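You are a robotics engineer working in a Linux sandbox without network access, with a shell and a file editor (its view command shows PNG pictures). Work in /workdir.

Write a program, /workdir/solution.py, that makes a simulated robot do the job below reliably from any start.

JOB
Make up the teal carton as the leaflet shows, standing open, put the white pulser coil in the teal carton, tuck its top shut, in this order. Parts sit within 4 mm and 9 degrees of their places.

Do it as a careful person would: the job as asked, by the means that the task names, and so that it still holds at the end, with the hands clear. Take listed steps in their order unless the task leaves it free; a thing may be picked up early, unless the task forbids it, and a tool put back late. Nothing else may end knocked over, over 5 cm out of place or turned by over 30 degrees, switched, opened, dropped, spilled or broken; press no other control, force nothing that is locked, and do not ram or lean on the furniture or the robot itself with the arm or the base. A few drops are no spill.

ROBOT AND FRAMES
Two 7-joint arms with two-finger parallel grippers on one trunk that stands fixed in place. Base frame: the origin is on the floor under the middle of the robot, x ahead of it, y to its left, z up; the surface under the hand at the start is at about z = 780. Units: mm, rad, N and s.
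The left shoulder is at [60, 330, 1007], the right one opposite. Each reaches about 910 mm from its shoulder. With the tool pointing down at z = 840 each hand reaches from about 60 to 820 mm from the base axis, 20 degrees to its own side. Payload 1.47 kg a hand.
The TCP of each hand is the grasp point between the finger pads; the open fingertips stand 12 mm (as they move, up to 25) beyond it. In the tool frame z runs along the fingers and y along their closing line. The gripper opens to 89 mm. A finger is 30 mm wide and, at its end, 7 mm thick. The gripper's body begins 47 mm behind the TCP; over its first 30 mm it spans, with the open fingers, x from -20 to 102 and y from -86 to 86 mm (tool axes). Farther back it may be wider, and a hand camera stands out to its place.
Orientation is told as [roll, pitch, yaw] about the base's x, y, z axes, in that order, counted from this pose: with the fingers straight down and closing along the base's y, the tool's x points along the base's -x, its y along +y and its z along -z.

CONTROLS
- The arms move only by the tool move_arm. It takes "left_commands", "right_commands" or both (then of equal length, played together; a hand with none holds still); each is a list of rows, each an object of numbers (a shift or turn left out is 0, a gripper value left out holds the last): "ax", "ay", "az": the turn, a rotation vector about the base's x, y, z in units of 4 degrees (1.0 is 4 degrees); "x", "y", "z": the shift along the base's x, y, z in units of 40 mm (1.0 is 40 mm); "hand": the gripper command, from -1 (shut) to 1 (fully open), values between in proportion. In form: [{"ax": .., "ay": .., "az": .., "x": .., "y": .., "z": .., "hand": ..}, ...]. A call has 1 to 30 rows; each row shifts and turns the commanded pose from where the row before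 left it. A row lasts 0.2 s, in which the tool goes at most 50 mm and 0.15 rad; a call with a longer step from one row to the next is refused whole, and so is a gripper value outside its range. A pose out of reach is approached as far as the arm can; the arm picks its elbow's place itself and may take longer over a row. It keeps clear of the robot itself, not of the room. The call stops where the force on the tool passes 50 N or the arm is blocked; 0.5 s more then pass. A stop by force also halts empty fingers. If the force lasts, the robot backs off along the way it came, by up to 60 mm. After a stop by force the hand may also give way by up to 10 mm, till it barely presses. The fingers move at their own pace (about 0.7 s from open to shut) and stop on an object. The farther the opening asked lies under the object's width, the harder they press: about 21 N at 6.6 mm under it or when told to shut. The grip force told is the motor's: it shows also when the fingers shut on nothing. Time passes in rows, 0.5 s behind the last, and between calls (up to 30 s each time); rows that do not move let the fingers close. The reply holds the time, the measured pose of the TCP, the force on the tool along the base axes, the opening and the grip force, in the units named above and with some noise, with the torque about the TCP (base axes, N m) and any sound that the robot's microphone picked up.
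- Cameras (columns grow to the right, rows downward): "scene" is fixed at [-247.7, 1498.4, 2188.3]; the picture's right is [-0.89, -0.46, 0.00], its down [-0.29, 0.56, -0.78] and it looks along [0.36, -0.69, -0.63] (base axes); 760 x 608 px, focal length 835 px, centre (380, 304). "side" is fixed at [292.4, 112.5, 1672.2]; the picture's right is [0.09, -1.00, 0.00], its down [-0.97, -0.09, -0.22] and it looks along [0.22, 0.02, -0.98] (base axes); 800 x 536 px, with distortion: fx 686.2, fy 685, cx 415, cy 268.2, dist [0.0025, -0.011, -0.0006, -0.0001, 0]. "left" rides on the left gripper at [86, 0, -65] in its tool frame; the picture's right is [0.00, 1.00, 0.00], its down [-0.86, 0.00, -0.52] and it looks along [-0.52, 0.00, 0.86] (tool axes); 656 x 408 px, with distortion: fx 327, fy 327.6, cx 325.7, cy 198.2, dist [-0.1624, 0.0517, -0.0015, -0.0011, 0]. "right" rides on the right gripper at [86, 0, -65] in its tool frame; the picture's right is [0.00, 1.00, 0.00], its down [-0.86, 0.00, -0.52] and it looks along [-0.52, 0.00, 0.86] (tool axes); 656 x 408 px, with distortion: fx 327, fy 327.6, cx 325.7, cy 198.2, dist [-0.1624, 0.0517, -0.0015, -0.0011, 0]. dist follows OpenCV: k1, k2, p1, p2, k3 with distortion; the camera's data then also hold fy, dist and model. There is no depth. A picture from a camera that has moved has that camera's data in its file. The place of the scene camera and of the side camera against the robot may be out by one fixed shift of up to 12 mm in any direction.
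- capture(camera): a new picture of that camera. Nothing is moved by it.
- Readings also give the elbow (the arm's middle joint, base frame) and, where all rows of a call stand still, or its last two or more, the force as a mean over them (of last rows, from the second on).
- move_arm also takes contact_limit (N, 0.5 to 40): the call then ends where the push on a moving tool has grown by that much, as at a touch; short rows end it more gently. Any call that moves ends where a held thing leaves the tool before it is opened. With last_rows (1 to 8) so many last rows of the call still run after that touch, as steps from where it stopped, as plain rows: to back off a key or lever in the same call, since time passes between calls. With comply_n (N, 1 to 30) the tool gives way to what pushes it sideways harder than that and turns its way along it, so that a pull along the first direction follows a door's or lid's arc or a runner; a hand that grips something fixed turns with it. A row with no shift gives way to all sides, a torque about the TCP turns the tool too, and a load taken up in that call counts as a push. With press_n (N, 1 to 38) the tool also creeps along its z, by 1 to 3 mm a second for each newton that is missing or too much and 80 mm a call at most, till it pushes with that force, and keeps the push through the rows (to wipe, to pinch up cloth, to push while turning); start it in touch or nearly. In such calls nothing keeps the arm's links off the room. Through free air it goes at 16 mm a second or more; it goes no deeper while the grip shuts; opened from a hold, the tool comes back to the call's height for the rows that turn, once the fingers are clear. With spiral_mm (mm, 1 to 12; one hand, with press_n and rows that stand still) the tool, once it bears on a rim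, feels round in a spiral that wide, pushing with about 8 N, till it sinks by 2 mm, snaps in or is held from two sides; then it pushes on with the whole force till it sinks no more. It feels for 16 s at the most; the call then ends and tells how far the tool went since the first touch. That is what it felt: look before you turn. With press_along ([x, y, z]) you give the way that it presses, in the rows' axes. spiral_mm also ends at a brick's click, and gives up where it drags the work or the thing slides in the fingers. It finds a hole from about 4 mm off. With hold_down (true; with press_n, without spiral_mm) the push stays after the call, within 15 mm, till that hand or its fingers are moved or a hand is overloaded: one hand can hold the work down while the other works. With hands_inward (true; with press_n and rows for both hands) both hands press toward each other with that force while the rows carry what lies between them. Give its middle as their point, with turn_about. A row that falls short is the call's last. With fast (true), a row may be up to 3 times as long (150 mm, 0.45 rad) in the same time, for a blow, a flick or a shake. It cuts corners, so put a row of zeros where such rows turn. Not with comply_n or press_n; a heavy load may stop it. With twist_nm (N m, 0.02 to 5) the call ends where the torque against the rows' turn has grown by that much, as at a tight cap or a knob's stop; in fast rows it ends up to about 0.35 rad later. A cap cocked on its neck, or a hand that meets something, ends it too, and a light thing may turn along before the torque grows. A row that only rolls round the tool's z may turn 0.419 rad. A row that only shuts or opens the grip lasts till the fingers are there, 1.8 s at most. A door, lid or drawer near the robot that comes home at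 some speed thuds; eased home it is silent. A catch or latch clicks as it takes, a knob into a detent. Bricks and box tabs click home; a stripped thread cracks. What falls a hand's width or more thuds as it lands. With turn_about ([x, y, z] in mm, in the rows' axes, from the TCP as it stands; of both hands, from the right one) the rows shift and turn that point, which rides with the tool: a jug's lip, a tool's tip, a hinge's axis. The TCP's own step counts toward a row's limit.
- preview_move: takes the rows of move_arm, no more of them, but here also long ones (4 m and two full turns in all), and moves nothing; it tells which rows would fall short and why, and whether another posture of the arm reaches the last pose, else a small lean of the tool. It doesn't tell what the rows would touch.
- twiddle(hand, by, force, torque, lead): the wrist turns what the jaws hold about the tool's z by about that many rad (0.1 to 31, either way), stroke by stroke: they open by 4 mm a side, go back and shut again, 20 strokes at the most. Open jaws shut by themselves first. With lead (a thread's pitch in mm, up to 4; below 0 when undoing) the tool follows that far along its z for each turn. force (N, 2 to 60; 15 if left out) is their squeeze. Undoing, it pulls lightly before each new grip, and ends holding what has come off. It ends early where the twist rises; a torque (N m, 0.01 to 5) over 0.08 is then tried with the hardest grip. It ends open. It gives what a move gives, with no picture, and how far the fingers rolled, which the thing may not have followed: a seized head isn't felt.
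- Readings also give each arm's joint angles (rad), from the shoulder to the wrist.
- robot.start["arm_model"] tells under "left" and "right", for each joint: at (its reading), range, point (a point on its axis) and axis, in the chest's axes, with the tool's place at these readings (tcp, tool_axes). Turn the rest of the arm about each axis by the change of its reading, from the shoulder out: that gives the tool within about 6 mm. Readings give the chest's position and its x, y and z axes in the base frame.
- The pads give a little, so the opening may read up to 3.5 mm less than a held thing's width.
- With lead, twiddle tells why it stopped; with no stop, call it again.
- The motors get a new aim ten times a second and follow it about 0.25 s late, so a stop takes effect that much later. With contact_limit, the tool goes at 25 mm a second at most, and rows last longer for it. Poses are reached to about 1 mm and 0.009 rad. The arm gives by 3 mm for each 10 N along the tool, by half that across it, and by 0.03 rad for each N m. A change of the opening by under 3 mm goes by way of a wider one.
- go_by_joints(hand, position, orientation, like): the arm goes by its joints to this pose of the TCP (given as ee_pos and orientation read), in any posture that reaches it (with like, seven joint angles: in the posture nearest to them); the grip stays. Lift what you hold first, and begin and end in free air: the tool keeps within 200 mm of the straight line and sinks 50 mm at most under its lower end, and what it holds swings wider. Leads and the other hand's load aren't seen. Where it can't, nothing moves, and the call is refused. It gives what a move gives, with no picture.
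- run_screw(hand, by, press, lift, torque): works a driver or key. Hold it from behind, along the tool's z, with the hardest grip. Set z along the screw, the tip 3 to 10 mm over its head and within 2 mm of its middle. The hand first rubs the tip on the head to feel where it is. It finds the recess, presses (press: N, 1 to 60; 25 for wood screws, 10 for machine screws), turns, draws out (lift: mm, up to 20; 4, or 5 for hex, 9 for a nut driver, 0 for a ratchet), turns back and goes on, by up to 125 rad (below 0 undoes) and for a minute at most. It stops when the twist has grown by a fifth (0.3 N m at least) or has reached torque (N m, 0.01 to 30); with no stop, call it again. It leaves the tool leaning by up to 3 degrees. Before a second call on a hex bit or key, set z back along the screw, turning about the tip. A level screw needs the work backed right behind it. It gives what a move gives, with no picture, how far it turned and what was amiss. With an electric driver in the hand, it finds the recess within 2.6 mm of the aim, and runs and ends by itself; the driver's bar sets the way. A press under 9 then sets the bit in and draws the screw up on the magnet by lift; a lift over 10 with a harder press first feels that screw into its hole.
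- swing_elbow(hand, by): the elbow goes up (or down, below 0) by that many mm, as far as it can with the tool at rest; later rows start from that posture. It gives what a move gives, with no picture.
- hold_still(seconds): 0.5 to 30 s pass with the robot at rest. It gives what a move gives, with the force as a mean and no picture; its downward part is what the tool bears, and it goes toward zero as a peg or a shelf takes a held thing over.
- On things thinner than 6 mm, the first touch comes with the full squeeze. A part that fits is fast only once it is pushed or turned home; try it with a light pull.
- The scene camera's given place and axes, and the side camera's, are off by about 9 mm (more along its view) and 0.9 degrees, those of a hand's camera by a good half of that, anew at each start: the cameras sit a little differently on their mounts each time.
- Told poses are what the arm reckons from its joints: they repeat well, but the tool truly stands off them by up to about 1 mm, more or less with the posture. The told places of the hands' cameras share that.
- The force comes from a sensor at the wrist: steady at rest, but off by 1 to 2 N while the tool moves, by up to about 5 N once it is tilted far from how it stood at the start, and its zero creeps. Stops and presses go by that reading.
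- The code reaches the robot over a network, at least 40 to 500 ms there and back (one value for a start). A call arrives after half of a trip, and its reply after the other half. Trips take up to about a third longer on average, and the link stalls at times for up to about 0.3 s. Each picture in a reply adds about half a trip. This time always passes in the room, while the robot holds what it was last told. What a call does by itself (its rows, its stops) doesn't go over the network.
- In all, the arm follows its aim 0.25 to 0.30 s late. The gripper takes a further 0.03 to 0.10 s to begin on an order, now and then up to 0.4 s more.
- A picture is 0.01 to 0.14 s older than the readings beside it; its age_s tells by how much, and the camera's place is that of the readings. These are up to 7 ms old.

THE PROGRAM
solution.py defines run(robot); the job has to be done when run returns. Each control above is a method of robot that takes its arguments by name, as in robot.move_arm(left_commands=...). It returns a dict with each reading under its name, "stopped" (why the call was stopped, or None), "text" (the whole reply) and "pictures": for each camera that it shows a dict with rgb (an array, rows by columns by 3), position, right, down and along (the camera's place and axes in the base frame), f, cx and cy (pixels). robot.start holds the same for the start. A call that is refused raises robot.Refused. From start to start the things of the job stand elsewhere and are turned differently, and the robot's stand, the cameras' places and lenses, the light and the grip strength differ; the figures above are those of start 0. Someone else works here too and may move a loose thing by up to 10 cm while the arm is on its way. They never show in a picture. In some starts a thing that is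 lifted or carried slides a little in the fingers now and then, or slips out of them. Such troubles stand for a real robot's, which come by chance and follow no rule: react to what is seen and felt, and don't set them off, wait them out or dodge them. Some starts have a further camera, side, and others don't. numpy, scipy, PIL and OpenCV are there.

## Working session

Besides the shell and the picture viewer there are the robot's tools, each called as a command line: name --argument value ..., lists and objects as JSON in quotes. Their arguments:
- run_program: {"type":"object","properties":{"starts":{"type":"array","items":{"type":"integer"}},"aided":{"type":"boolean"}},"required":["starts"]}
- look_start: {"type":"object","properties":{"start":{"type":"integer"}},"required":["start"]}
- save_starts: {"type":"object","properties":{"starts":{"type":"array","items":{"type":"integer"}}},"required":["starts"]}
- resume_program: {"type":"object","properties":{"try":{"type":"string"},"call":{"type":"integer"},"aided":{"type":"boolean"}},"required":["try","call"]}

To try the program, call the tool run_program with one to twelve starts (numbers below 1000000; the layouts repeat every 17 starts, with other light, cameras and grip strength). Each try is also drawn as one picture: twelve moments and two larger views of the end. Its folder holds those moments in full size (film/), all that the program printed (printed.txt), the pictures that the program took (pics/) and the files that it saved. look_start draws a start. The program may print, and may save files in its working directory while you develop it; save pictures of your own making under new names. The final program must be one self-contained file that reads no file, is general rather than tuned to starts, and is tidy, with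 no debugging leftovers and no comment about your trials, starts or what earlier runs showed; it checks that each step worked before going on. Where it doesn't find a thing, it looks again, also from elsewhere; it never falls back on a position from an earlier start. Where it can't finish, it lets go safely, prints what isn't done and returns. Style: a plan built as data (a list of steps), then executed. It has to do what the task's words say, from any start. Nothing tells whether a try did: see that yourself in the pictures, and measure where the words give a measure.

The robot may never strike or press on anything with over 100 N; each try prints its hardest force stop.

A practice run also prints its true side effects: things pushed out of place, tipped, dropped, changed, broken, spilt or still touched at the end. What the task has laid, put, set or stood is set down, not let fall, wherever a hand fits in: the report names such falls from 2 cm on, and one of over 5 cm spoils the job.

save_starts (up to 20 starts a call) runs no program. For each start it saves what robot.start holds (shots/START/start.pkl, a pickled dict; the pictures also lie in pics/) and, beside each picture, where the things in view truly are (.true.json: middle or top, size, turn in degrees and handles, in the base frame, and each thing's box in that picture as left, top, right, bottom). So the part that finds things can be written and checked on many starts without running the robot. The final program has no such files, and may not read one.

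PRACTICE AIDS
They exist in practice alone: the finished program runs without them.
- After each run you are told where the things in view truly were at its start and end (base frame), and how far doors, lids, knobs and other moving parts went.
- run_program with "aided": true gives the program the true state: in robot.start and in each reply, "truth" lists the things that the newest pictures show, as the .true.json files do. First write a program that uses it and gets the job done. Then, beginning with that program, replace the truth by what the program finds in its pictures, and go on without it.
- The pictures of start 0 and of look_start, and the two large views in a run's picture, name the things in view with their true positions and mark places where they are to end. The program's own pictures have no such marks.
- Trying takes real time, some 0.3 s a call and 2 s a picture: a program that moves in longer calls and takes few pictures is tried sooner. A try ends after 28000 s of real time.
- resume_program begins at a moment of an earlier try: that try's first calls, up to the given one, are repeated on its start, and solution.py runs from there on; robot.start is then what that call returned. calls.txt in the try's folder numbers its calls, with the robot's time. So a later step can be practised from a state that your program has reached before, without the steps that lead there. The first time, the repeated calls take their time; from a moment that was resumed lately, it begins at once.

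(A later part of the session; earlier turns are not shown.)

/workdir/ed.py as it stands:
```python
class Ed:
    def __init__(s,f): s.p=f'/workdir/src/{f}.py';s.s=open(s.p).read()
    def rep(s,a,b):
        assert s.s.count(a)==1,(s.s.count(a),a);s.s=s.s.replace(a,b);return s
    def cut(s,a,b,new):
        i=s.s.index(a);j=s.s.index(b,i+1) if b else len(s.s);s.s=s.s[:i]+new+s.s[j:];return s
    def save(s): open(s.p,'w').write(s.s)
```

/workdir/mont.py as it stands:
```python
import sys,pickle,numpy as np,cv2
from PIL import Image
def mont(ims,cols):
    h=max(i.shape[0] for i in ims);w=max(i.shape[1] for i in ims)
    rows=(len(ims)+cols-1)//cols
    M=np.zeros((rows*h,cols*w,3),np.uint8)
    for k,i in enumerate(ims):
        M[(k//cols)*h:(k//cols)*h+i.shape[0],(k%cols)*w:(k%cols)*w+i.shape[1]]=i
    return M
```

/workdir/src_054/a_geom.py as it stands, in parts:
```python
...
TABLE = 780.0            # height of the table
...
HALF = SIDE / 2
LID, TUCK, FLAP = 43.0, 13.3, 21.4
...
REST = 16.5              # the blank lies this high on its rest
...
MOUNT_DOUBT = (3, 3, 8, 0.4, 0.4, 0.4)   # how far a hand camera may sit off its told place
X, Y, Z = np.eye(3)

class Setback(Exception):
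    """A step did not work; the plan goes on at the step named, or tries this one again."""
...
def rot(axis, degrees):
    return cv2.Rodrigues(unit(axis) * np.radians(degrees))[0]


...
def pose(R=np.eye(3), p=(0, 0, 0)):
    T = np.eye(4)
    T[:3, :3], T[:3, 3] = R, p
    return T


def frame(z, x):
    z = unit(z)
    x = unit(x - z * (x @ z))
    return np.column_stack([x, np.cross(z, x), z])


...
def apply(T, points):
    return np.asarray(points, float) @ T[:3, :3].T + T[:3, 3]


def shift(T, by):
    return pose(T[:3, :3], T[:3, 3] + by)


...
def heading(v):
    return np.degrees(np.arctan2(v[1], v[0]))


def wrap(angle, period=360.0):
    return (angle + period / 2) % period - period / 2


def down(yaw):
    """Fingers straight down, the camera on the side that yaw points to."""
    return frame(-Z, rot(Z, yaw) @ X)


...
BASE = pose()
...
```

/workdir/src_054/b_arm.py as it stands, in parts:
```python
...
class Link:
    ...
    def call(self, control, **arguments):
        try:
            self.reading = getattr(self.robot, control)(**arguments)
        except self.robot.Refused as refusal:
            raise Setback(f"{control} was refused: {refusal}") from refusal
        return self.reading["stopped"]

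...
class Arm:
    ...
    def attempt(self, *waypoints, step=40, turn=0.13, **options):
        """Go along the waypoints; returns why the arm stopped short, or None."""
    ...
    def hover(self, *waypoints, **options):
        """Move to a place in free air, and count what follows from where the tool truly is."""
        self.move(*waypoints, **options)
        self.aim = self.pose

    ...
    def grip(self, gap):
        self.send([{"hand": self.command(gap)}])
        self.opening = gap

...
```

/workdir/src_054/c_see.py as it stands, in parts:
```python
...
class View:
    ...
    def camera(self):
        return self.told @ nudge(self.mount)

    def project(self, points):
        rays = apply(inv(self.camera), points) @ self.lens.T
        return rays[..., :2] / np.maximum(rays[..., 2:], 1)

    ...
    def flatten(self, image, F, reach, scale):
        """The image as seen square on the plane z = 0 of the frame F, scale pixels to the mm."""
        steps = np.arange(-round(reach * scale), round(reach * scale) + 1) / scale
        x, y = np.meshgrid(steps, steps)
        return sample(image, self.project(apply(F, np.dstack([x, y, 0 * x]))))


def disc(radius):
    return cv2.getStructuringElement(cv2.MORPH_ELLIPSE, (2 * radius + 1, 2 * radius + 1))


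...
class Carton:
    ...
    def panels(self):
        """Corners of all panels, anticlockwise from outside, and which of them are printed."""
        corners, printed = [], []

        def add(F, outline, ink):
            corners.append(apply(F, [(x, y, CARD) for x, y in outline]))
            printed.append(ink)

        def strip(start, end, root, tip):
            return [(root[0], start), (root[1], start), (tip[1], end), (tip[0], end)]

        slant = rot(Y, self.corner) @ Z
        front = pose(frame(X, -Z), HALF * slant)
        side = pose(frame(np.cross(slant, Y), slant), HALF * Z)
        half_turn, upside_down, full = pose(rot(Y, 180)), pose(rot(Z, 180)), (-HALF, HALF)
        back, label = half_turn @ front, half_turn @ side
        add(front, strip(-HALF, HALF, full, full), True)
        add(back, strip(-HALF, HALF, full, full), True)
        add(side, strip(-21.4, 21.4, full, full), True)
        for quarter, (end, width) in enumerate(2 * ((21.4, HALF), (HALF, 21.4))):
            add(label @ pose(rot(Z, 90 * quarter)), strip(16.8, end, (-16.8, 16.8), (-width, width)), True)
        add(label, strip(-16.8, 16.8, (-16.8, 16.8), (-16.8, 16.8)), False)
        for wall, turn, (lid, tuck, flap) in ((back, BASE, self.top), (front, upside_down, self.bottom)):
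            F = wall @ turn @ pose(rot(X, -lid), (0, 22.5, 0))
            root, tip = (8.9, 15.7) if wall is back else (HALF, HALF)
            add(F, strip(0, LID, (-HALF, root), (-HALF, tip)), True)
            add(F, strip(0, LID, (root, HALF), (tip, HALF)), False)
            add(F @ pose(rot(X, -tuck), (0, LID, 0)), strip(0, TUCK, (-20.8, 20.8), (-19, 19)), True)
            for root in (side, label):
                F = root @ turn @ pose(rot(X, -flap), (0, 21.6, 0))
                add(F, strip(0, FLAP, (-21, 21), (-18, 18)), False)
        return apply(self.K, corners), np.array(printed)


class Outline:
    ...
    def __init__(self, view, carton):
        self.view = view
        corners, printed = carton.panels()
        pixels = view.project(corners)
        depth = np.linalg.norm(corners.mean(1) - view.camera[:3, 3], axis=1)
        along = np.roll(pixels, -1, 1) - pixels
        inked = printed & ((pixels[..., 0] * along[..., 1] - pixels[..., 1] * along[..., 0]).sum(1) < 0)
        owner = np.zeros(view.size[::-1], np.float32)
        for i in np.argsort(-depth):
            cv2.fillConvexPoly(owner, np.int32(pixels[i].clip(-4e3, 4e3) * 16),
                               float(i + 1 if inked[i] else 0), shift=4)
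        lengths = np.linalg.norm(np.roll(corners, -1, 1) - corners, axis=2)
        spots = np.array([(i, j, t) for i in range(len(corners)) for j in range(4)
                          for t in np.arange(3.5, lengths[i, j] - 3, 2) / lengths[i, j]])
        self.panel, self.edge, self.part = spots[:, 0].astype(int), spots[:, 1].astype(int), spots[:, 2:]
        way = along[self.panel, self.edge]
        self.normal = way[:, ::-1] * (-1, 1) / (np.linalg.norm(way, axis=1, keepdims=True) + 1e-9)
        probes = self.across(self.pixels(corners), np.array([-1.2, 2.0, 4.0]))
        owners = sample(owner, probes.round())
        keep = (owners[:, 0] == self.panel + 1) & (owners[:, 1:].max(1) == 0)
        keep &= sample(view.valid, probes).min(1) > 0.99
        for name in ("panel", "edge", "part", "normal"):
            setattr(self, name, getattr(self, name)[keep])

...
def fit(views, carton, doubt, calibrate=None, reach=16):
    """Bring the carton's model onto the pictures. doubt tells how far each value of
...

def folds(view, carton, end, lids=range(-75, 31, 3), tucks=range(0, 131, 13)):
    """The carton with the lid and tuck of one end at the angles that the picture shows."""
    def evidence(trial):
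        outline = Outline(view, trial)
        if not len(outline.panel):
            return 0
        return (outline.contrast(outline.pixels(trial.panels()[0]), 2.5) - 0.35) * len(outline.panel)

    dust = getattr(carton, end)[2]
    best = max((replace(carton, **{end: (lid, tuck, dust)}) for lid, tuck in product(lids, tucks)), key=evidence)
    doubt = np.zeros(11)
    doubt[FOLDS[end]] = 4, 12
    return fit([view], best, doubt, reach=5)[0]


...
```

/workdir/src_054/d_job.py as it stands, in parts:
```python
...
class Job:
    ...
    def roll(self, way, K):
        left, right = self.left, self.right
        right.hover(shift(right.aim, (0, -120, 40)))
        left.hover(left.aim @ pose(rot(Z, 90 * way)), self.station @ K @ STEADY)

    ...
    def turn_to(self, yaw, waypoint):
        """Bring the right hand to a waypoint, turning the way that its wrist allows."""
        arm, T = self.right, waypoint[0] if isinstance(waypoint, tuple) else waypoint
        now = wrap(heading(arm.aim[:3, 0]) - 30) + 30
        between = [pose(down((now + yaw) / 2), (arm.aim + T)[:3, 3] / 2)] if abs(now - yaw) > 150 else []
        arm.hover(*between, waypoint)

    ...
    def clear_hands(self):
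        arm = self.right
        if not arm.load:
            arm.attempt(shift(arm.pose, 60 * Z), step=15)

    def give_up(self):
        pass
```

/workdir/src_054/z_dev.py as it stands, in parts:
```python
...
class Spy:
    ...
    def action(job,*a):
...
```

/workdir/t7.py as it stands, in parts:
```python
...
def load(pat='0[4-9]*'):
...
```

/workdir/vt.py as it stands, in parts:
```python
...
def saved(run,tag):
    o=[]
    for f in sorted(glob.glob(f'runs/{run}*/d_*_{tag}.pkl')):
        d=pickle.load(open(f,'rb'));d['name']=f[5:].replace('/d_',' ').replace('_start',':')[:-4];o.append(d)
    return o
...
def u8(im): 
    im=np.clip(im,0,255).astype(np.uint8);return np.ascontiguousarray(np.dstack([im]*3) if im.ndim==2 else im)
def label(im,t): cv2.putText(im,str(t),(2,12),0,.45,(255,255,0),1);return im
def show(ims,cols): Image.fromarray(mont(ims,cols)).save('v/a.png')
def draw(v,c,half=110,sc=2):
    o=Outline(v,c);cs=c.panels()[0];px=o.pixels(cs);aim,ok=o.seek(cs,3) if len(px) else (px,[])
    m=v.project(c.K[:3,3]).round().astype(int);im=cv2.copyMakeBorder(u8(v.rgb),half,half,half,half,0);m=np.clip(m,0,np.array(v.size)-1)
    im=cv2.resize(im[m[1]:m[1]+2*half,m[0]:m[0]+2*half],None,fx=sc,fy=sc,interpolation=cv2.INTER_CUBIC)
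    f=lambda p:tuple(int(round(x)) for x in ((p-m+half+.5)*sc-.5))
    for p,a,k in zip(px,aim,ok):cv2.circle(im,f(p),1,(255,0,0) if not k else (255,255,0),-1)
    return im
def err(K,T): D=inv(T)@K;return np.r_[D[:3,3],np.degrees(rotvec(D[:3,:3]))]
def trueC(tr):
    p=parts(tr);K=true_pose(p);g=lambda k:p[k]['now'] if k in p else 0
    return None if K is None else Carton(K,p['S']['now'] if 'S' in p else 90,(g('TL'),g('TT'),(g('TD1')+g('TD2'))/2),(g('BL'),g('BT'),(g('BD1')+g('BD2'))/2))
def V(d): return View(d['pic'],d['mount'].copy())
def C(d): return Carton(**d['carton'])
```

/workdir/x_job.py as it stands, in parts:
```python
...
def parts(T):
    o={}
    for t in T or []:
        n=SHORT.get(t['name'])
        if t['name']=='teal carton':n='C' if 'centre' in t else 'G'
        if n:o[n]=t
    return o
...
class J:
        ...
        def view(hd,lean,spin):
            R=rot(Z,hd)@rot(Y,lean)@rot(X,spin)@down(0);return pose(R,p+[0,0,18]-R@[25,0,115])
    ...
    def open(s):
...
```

```bash
cd /workdir && cat > t13.py <<'E'
from vt import *
for run in sorted(glob.glob('runs/0[45]*')):
    last={};out=[]
    fs=sorted(glob.glob(run+'/d_*.pkl'))
    if len(fs)<25:continue
    for f in fs:
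        d=pickle.load(open(f,'rb'));p=parts(d['truth']);tag=os.path.basename(f)[2:-4]
        for k,key in(('coil','centre'),('G','top')):
            if k in p and key in p[k]:
                c=np.array(p[k][key])
                if k in last and np.linalg.norm(c-last[k][0])>8 and c[2]<(792 if k=='coil' else 803) and last[k][0][2]<(792 if k=='coil' else 803) and not tag[5:].startswith(('put','coilin','coilput')) and (k=='coil' or 'blank' in tag or 'surv' in tag):out.append(f"{k} {last[k][1]}->{tag} {np.linalg.norm(c-last[k][0]):.0f}")
                last[k]=(c,tag)
    print(run[5:],';'.join(out)) if out else print(run[5:],end=' ')
E
python3 t13.py
```

```text
042_start1 042_start9 043_start1 047_start4 coil 0133_stand->0137_pick_coil 62
048_start4 048_start7 049_start2 049_start5 049_start7 049_start9 053_start0 053_start2 053_start3 053_start5 053_start7 054_start0 054_start10 054_start12 054_start2 
```

```bash
cd /workdir && cat > t14.py <<'E'
from vt import *
ims=[]
for d in saved('054_start14','lift_tube')[:2]+saved('054_start2','lift_tube')[:2]+saved('054_start2','square')[:1]+saved('054_start2','tuckb')[-1:]+saved('054_start2','stand')[:2]:
    v=V(d);c=trueC(d['truth']);ims.append(label(draw(v,c,130,1),d['name']))
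show(ims,4)
E
python3 t14.py
```

```text
(no output)
```

View /workdir/v/a.png

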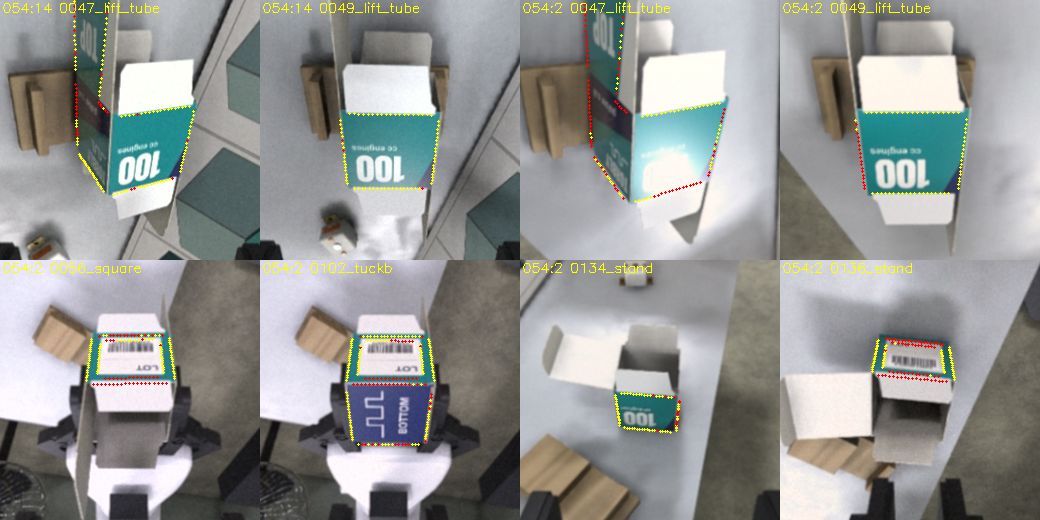

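```bash
cd /workdir
cat > p1.py <<'E'
from ed import Ed
Ed('b_arm').rep('''class Arm:
''','''Load = namedtuple("Load", "width remedy")   # what a hand holds, and the step that finds it if it is lost


class Arm:
''').rep('''        self.load = 0                  # width of the thing held
''','''        self.load = None
''').rep('''            # Flaps that slip off the fingers cause this stop too; a real loss shows in the opening.
            if self.load and self.gap < self.load - 3:
                return stopped
''','''            # The opening shows no loss, so it was only a flap that slipped off a finger.
''').rep('''        return self.link.call("move_arm", **{f"{self.side}_commands": rows}, **options)
''','''        stopped = self.link.call("move_arm", **{f"{self.side}_commands": rows}, **options)
        if self.load and self.gap < self.load.width - 4:
            remedy, self.load, self.aim = self.load.remedy, None, self.pose
            raise Setback(f"the {self.side} hand has lost its load", remedy)
        return stopped
''').rep('''    def back_off(''','''    def turn_to(self, waypoint, **options):
        """Hover to a waypoint with the fingers down, turning the way that the wrist allows."""
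        T = waypoint[0] if isinstance(waypoint, tuple) else waypoint
        now, then = (wrap(heading(F[:3, 0]) - 30) + 30 for F in (self.aim, T))
        between = [pose(down((now + then) / 2), (self.aim + T)[:3, 3] / 2)] if abs(now - then) > 150 else []
        self.hover(*between, waypoint, **options)

    def back_off(''').rep('''    def swing(''','''    def seize(self, load, gap):
        """Shut on a thing, and watch from now on that it stays in the fingers."""
        self.grip(gap)
        if abs(self.gap - load.width) > 4:
            raise Setback(f"the {self.side} hand has missed its grip", load.remedy)
        self.load = load

    def release(self, gap):
        self.load = None
        self.grip(gap)

    def lower(self, T):
        """Bring the load down to a pose till it touches; tells whether it got there."""
        self.hover(shift(T, 45 * Z))
        self.attempt(shift(T, 6 * Z), step=5, contact_limit=5)
        self.attempt(shift(T, -6 * Z), step=1, contact_limit=3.5)
        return self.pose[2, 3] < T[2, 3] + 10

    def swing(''').save()

Ed('a_geom').rep('''the plan goes on at the step named, or tries this one again."""

    def __init__(self, what, back_to=None):
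        super().__init__(what)
        self.back_to = back_to
''','''the plan goes on at the step named as remedy, or tries this one again."""

    def __init__(self, what, remedy=None):
        super().__init__(what)
        self.remedy = remedy
''').rep('''from scipy.spatial.transform''','''from scipy.spatial import ConvexHull
from scipy.spatial.transform''').save()

e=Ed('e_plan')
e.cut('Step = namedtuple',None,'''# A lasting step stays done when a setback leads back to an earlier one.
Step = namedtuple("Step", "name action arguments lasting", defaults=((), False))

PLAN = [
    Step("find the blank", Job.find_blank),
    Step("survey the table", Job.survey, lasting=True),
    Step("measure the blank", Job.sight_blank),
    Step("open the blank", Job.open_blank),
    Step("lift the carton", Job.lift_carton),
    Step("square the carton", Job.square),
    Step("crease the bottom tuck", Job.crease, ("bottom",), lasting=True),
    Step("fold the bottom dust flaps", Job.pinch_flaps, lasting=True),
    Step("tuck the bottom shut", Job.tuck, ("bottom",), lasting=True),
    Step("turn the carton over", Job.turn_over),
    Step("crease the top tuck", Job.crease, ("top",), lasting=True),
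    Step("lay the top lid back", Job.lay_back, lasting=True),
    Step("widen the opening", Job.widen),
    Step("stand the carton", Job.stand),
    Step("pick up the coil", Job.pick_coil),
    Step("put the coil in", Job.put_coil),
    Step("steady the carton", Job.steady),
    Step("fold the top dust flaps", Job.push_flaps),
    Step("tuck the top shut", Job.tuck, ("top",), lasting=True),
    Step("let go", Job.finish),
]
# These run only after a setback; each tells at which step the work goes on.
REMEDIES = [
    Step("find the carton", Job.find_carton),
    Step("restand the carton", Job.restand),
    Step("find the coil", Job.recover_coil),
]
TRIES = 4


def execute(job, name=PLAN[0].name):
    steps = {step.name: step for step in PLAN + REMEDIES}
    names = [step.name for step in PLAN]
    following = dict(zip(names, names[1:]))
    failures, done, reached = Counter(), set(), name
    while name:
        step = steps[name]
        reached = name if name in names else reached
        try:
            onward = None if name in done else step.action(job, *step.arguments)
            if step.lasting:
                done.add(name)
            name = onward or following.get(name)
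        except Setback as setback:
            print(f"{name}: {setback}")
            failures[name] += 1
            if failures[name] >= TRIES:
                job.give_up()
                print("Not done:", ", ".join(n for n in names[names.index(reached):] if n not in done))
                return
            job.clear_hands()
            name = setback.remedy or name
    print("The coil is in the carton, and the carton is shut.")


def run(robot):
    execute(Job(robot))
''').save()
E
python3 p1.py && grep -n "load\|back_to" src/d_job.py | head -30; python3 - <<'E'
import pickle,numpy as np
L=pickle.load(open('/workdir/runs/054_start2/log.pkl','rb'))
import glob
for r in ('054_start2','054_start10','053_start7','053_start5','053_start3'):
    L=pickle.load(open(f'/workdir/runs/{r}/log.pkl','rb'))
    for c,tag,n,k,o in L:
        if tag=='pick_coil':print(r,o['left_ee_pos'],np.round(o['left_joint angles'],2));break
E
```

```text
202:        self.grip, self.left.load = grip, SIDE - 1
284:        left.load = 0
484:        arm.load = COIL_WIDE - 1
506:        arm.load = 0
522:        if not arm.load:
054_start2 [415.6, 292.3, 1008.4] [-0.34 -0.29 -0.17  2.5   1.03  1.47 -2.24]
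054_start10 [409.1, 191.0, 1008.1] [-0.1  -0.45 -0.08  2.66  1.22  1.24 -2.14]
053_start7 [499.5, 321.2, 1007.6] [-0.96  0.01  0.48  2.21  1.08  1.48 -2.25]
053_start5 [578.1, 174.9, 1007.7] [-0.29  0.3   0.2   1.86  1.08  1.41 -2.13]
053_start3 [415.5, 412.7, 1007.2] [ 0.62  0.79 -1.74  2.15  1.23  2.35 -2.7 ]
```

```bash
cd /workdir && cat > p2.py <<'E'
from ed import Ed
c=Ed('c_see')
c.rep('''        """Corners of all panels, anticlockwise from outside, and which of them are printed."""
        corners, printed = [], []
''','''        """Corners of all panels, anticlockwise from outside, and the ink on each."""
        corners, inks = [], []
''').rep('printed.append(ink)','inks.append(ink)')
c.rep('''        add(front, strip(-HALF, HALF, full, full), True)
        add(back, strip(-HALF, HALF, full, full), True)
        add(side, strip(-21.4, 21.4, full, full), True)
''','''        add(front, strip(-HALF, HALF, full, full), TEAL)
        add(back, strip(-HALF, HALF, full, full), TEAL)
        add(side, strip(-21.4, 21.4, full, full), TEAL)
''').rep('(-width, width)), True)','(-width, width)), TEAL)').rep('(-16.8, 16.8)), False)','(-16.8, 16.8)), PLAIN)')
c.rep('''            root, tip = (8.9, 15.7) if wall is back else (HALF, HALF)
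            add(F, strip(0, LID, (-HALF, root), (-HALF, tip)), True)
            add(F, strip(0, LID, (root, HALF), (tip, HALF)), False)
''','''            root, tip, ink = (8.9, 15.7, TEAL) if wall is back else (HALF, HALF, NAVY)
            add(F, strip(0, LID, (-HALF, root), (-HALF, tip)), ink)
            add(F, strip(0, LID, (root, HALF), (tip, HALF)), PLAIN)
''').rep('(-19, 19)), True)','(-19, 19)), ink)').rep('(-18, 18)), False)','(-18, 18)), PLAIN)')
c.rep('''        return apply(self.K, corners), np.array(printed)

''','''        return apply(self.K, corners), np.array(inks)

    def resting(self):
        """The ways that it can come to rest on a side or on its bottom, as its poses over a floor at z = 0."""
        hull = ConvexHull(replace(self, K=BASE).panels()[0].reshape(-1, 3), qhull_options="QJ").equations
        slant = rot(Y, self.corner) @ Z
        for way in (slant, -slant, Z, -Z, -Y):
            for _ in range(4):
                plane = hull[np.argmax(hull[:, :3] @ way / -hull[:, 3])]
                way = plane[:3]
            yield pose(down(0) @ frame(way, X + 0.1 * Y).T, -plane[3] * Z)

    @property
    def upright(self):
        return self.K[2, 1] > 0.9

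    @property
    def quarter(self):
        """By how many quarter turns a lying carton is rolled from lying on its label."""
        side = self.K[2, :3] @ rot(Y, self.corner - 90) @ Z
        return int(np.argmax([side, self.K[2, 0], -side, -self.K[2, 0]]))


def paint(shape, pixels, depth, values):
    """An image of panels, the nearer over the farther, each with its value on its outside."""
    along = np.roll(pixels, -1, 1) - pixels
    outside = (pixels[..., 0] * along[..., 1] - pixels[..., 1] * along[..., 0]).sum(1) < 0
    image, pixels = np.zeros(shape, np.float32), np.int32(pixels.clip(-4e3, 4e3) * 16)
    for i in np.argsort(-depth):
        cv2.fillConvexPoly(image, pixels[i], float(values[i] * outside[i]), shift=4)
    return image

''')
c.cut('''        corners, printed = carton.panels()
''','''        lengths = ''','''        corners, inks = carton.panels()
        pixels = view.project(corners)
        depth = np.linalg.norm(corners.mean(1) - view.camera[:3, 3], axis=1)
        owner = paint(view.size[::-1], pixels, depth, (inks != PLAIN) * np.arange(1, len(inks) + 1))
        along = np.roll(pixels, -1, 1) - pixels
''')
c.rep('''def folds(''','''class Imprint:
    """The teal and the navy ink that a view shows round a place, on a coarse grid."""
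    REACH, SCALE = 90, 0.5

    def __init__(self, view, place):
        self.eye = view.camera[:3, 3]
        self.F = pose(frame(place - self.eye, view.camera[:3, 0]), place)
        red, green, blue = cv2.GaussianBlur(view.rgb, (0, 0), 1.5).transpose(2, 0, 1)
        navy = np.clip(2.5 * (blue - green) / (abs(blue - red) + 5) - 0.8, 0, 1)
        ink = cv2.morphologyEx(view.ink, cv2.MORPH_CLOSE, disc(3))
        self.seen, self.ink, self.navy = (view.flatten(image, self.F, self.REACH, self.SCALE)
                                          for image in (view.valid, ink, ink * navy))

    def draw(self, corners, inks):
        rays = (corners - self.eye) @ self.F[:3, :3]
        cells = rays[..., :2] / rays[..., 2:] * np.linalg.norm(self.F[:3, 3] - self.eye) + self.REACH
        return paint(self.seen.shape, cells * self.SCALE, (rays.mean(1) ** 2).sum(1), inks) * (self.seen > 0.5)

    def likeness(self, corners, inks):
        """How well the print on these panels covers what is seen, from 0 to 1."""
        drawn = self.draw(corners, inks)
        both = self.ink[drawn == TEAL].sum() - self.navy[drawn == TEAL].sum() / 2
        both += (self.ink[drawn == NAVY].sum() + self.navy[drawn == NAVY].sum()) / 2
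        return both / (self.ink.sum() + np.count_nonzero(drawn) - both + 1)

    def middle(self, image, height):
        """The point at that height which the middle of an image on the grid shows."""
        moments = cv2.moments(np.float32(image))
        cell = np.array([moments["m10"], moments["m01"]]) / (moments["m00"] + 1e-6)
        ray = apply(self.F, np.r_[cell / self.SCALE - self.REACH, 0]) - self.eye
        return self.eye + ray * (height - self.eye[2]) / min(ray[2], -1e-3)


def locate(views, carton, place):
    """Find how the carton has come to rest near a place, on the table or on the blank's rest.
    Returns it, and its likeness to the pictures."""
    imprints, guesses = [Imprint(view, place) for view in views], []
    for corner in ((90,) if carton.bottom[0] > 80 else (35, 62, 90, 118)):
        shape = replace(carton, K=BASE, corner=corner)
        corners, inks = shape.panels()
        for posed, floor, yaw in product(shape.resting(), (TABLE, TABLE + REST), range(0, 360, 20)):
            K = pose(rot(Z, yaw), [*place[:2], floor]) @ posed
            K = shift(K, np.mean([i.middle(i.ink, K[2, 3]) - i.middle(i.draw(apply(K, corners), inks) > 0, K[2, 3])
                                  for i in imprints], 0))
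            guesses.append((sum(i.likeness(apply(K, corners), inks) for i in imprints), replace(shape, K=K)))
    fits = [fit(views, guess, (8, 8, 8, 8, 10, 8, 10 * (carton.bottom[0] < 80), 8, 8, 8, 8))
            for _, guess in sorted(guesses, key=lambda guess: -guess[0])[:8]]
    scores = [np.mean([i.likeness(*found.panels()) for i in imprints]) * (2 + share) / 3 for found, share in fits]
    return fits[np.argmax(scores)][0], max(scores)


def folds(''')
c.save()
Ed('a_geom').rep('''X, Y, Z = ''','''PLAIN, TEAL, NAVY = range(3)             # the inks on the carton
X, Y, Z = ''').save()
E
python3 p2.py && cat > t15.py <<'E'
from vt import *
ims=[]
for run in sorted(glob.glob('runs/0[45]*')):
    ds=saved(run[5:]+'/../'+run[5:],'lift_tube')[:2] if 0 else [pickle.load(open(f,'rb')) for f in sorted(glob.glob(run+'/d_*_lift_tube.pkl'))[:2]]
    if len(ds)<2:continue
    vs=[V(d) for d in ds];c0=C(ds[0]);T=trueC(ds[0]['truth']);t=time.time()
    c,q=locate(vs,c0,c0.K[:3,3])
    print(run[5:],round(q,2),err(c.K,T.K).round(),round(c.corner),round(T.corner),c.quarter,'true like',np.round([Imprint(v,c0.K[:3,3]).likeness(*T.panels()) for v in vs],2).tolist(),round(time.time()-t,1))
E
python3 t15.py
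```

```text
044_start1 0.57 [ 2.  0.  1.  0. -0. -0.] 90 90 0 true like [0.4, 0.71] 1.2
047_start0 0.22 [ 33. -56.  -7.  -2.  81.  12.] 53 93 3 true like [0.38, 0.56] 1.2
047_start4 0.21 [  25.  -24.  -25.   60.  -20. -168.] 62 98 0 true like [0.33, 0.71] 1.2
047_start7 0.61 [ 0. -1. -1. -1.  0. -0.] 88 89 0 true like [0.6, 0.65] 1.1
047_start9 0.41 [ 5. -6. -7. -3.  1.  5.] 90 97 0 true like [0.4, 0.78] 1.1
048_start0 0.22 [ 32. -52.  -2.  -1.  79.  13.] 54 94 3 true like [0.39, 0.55] 1.2
048_start4 0.29 [   4.    9.   -7.   29. -103.   -6.] 96 93 1 true like [0.33, 0.73] 1.2
048_start7 0.58 [-0. -2. -1. -1.  1. -0.] 89 91 0 true like [0.56, 0.66] 1.2
048_start9 0.56 [  0. -11.   4. -23. -25. -88.] 124 90 0 true like [0.46, 0.77] 1.2
049_start2 0.4 [  1.  -8.   4. -19. -23. -88.] 117 88 0 true like [0.42, 0.74] 1.2
049_start5 0.52 [-1. -1. -1.  0. -0.  0.] 94 94 0 true like [0.46, 0.7] 1.2
049_start7 0.59 [ 1. -2. -1. -1.  1. -0.] 87 89 0 true like [0.6, 0.66] 1.2
049_start9 0.46 [  1. -10.   2. -23.  18.  89.] 61 89 0 true like [0.48, 0.75] 1.2
053_start0 0.31 [   5.   -1.    0. -131.   -2.  123.] 100 87 3 true like [0.4, 0.6] 1.2
053_start2 0.49 [  6.   0.   1.   1. -11.   0.] 100 89 0 true like [0.39, 0.77] 1.2
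053_start3 0.19 [ 45. -53. -20.  15.  50.  17.] 38 89 0 true like [0.42, 0.51] 1.2
053_start5 0.52 [-1. -1. -1.  0. -0. -0.] 96 97 0 true like [0.47, 0.7] 1.2
053_start7 0.52 [ -0. -10.   1. -20. -19. -87.] 117 92 0 true like [0.54, 0.66] 1.2
054_start0 0.19 [ 27. -57. -37.  12.  61.   9.] 63 106 0 true like [0.4, 0.49] 1.2
054_start10 0.55 [-1. -0. -1.  1. -0.  0.] 85 85 0 true like [0.44, 0.72] 1.2
054_start12 0.5 [  0. -13.   3. -25. -26. -86.] 125 93 0 true like [0.52, 0.64] 1.2
054_start14 0.26 [   5.    6.   -8.   22. -103.   -5.] 99 91 1 true like [0.35, 0.54] 1.2
054_start2 0.42 [  2.  -8.   4. -20. -23. -88.] 117 89 0 true like [0.38, 0.7] 1.2
```

```bash
cd /workdir && cat > t16.py <<'E'
from vt import *
ims=[]
for run in ['047_start0','047_start4','048_start9','049_start2','053_start3','054_start12']:
    ds=[pickle.load(open(f,'rb')) for f in sorted(glob.glob('runs/'+run+'/d_*_lift_tube.pkl'))[:2]]
    vs=[V(d) for d in ds];c0=C(ds[0]);T=trueC(ds[0]['truth'])
    for v in vs:
        i=Imprint(v,c0.K[:3,3]);a=v.flatten(v.rgb,i.F,90,1);b=np.dstack([i.navy,i.ink,i.draw(*T.panels())/2])*255
        ims+=[label(u8(a),run),cv2.resize(u8(b),a.shape[:2])]
show(ims,8)
E
python3 t16.py
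```

```text
(no output)
```

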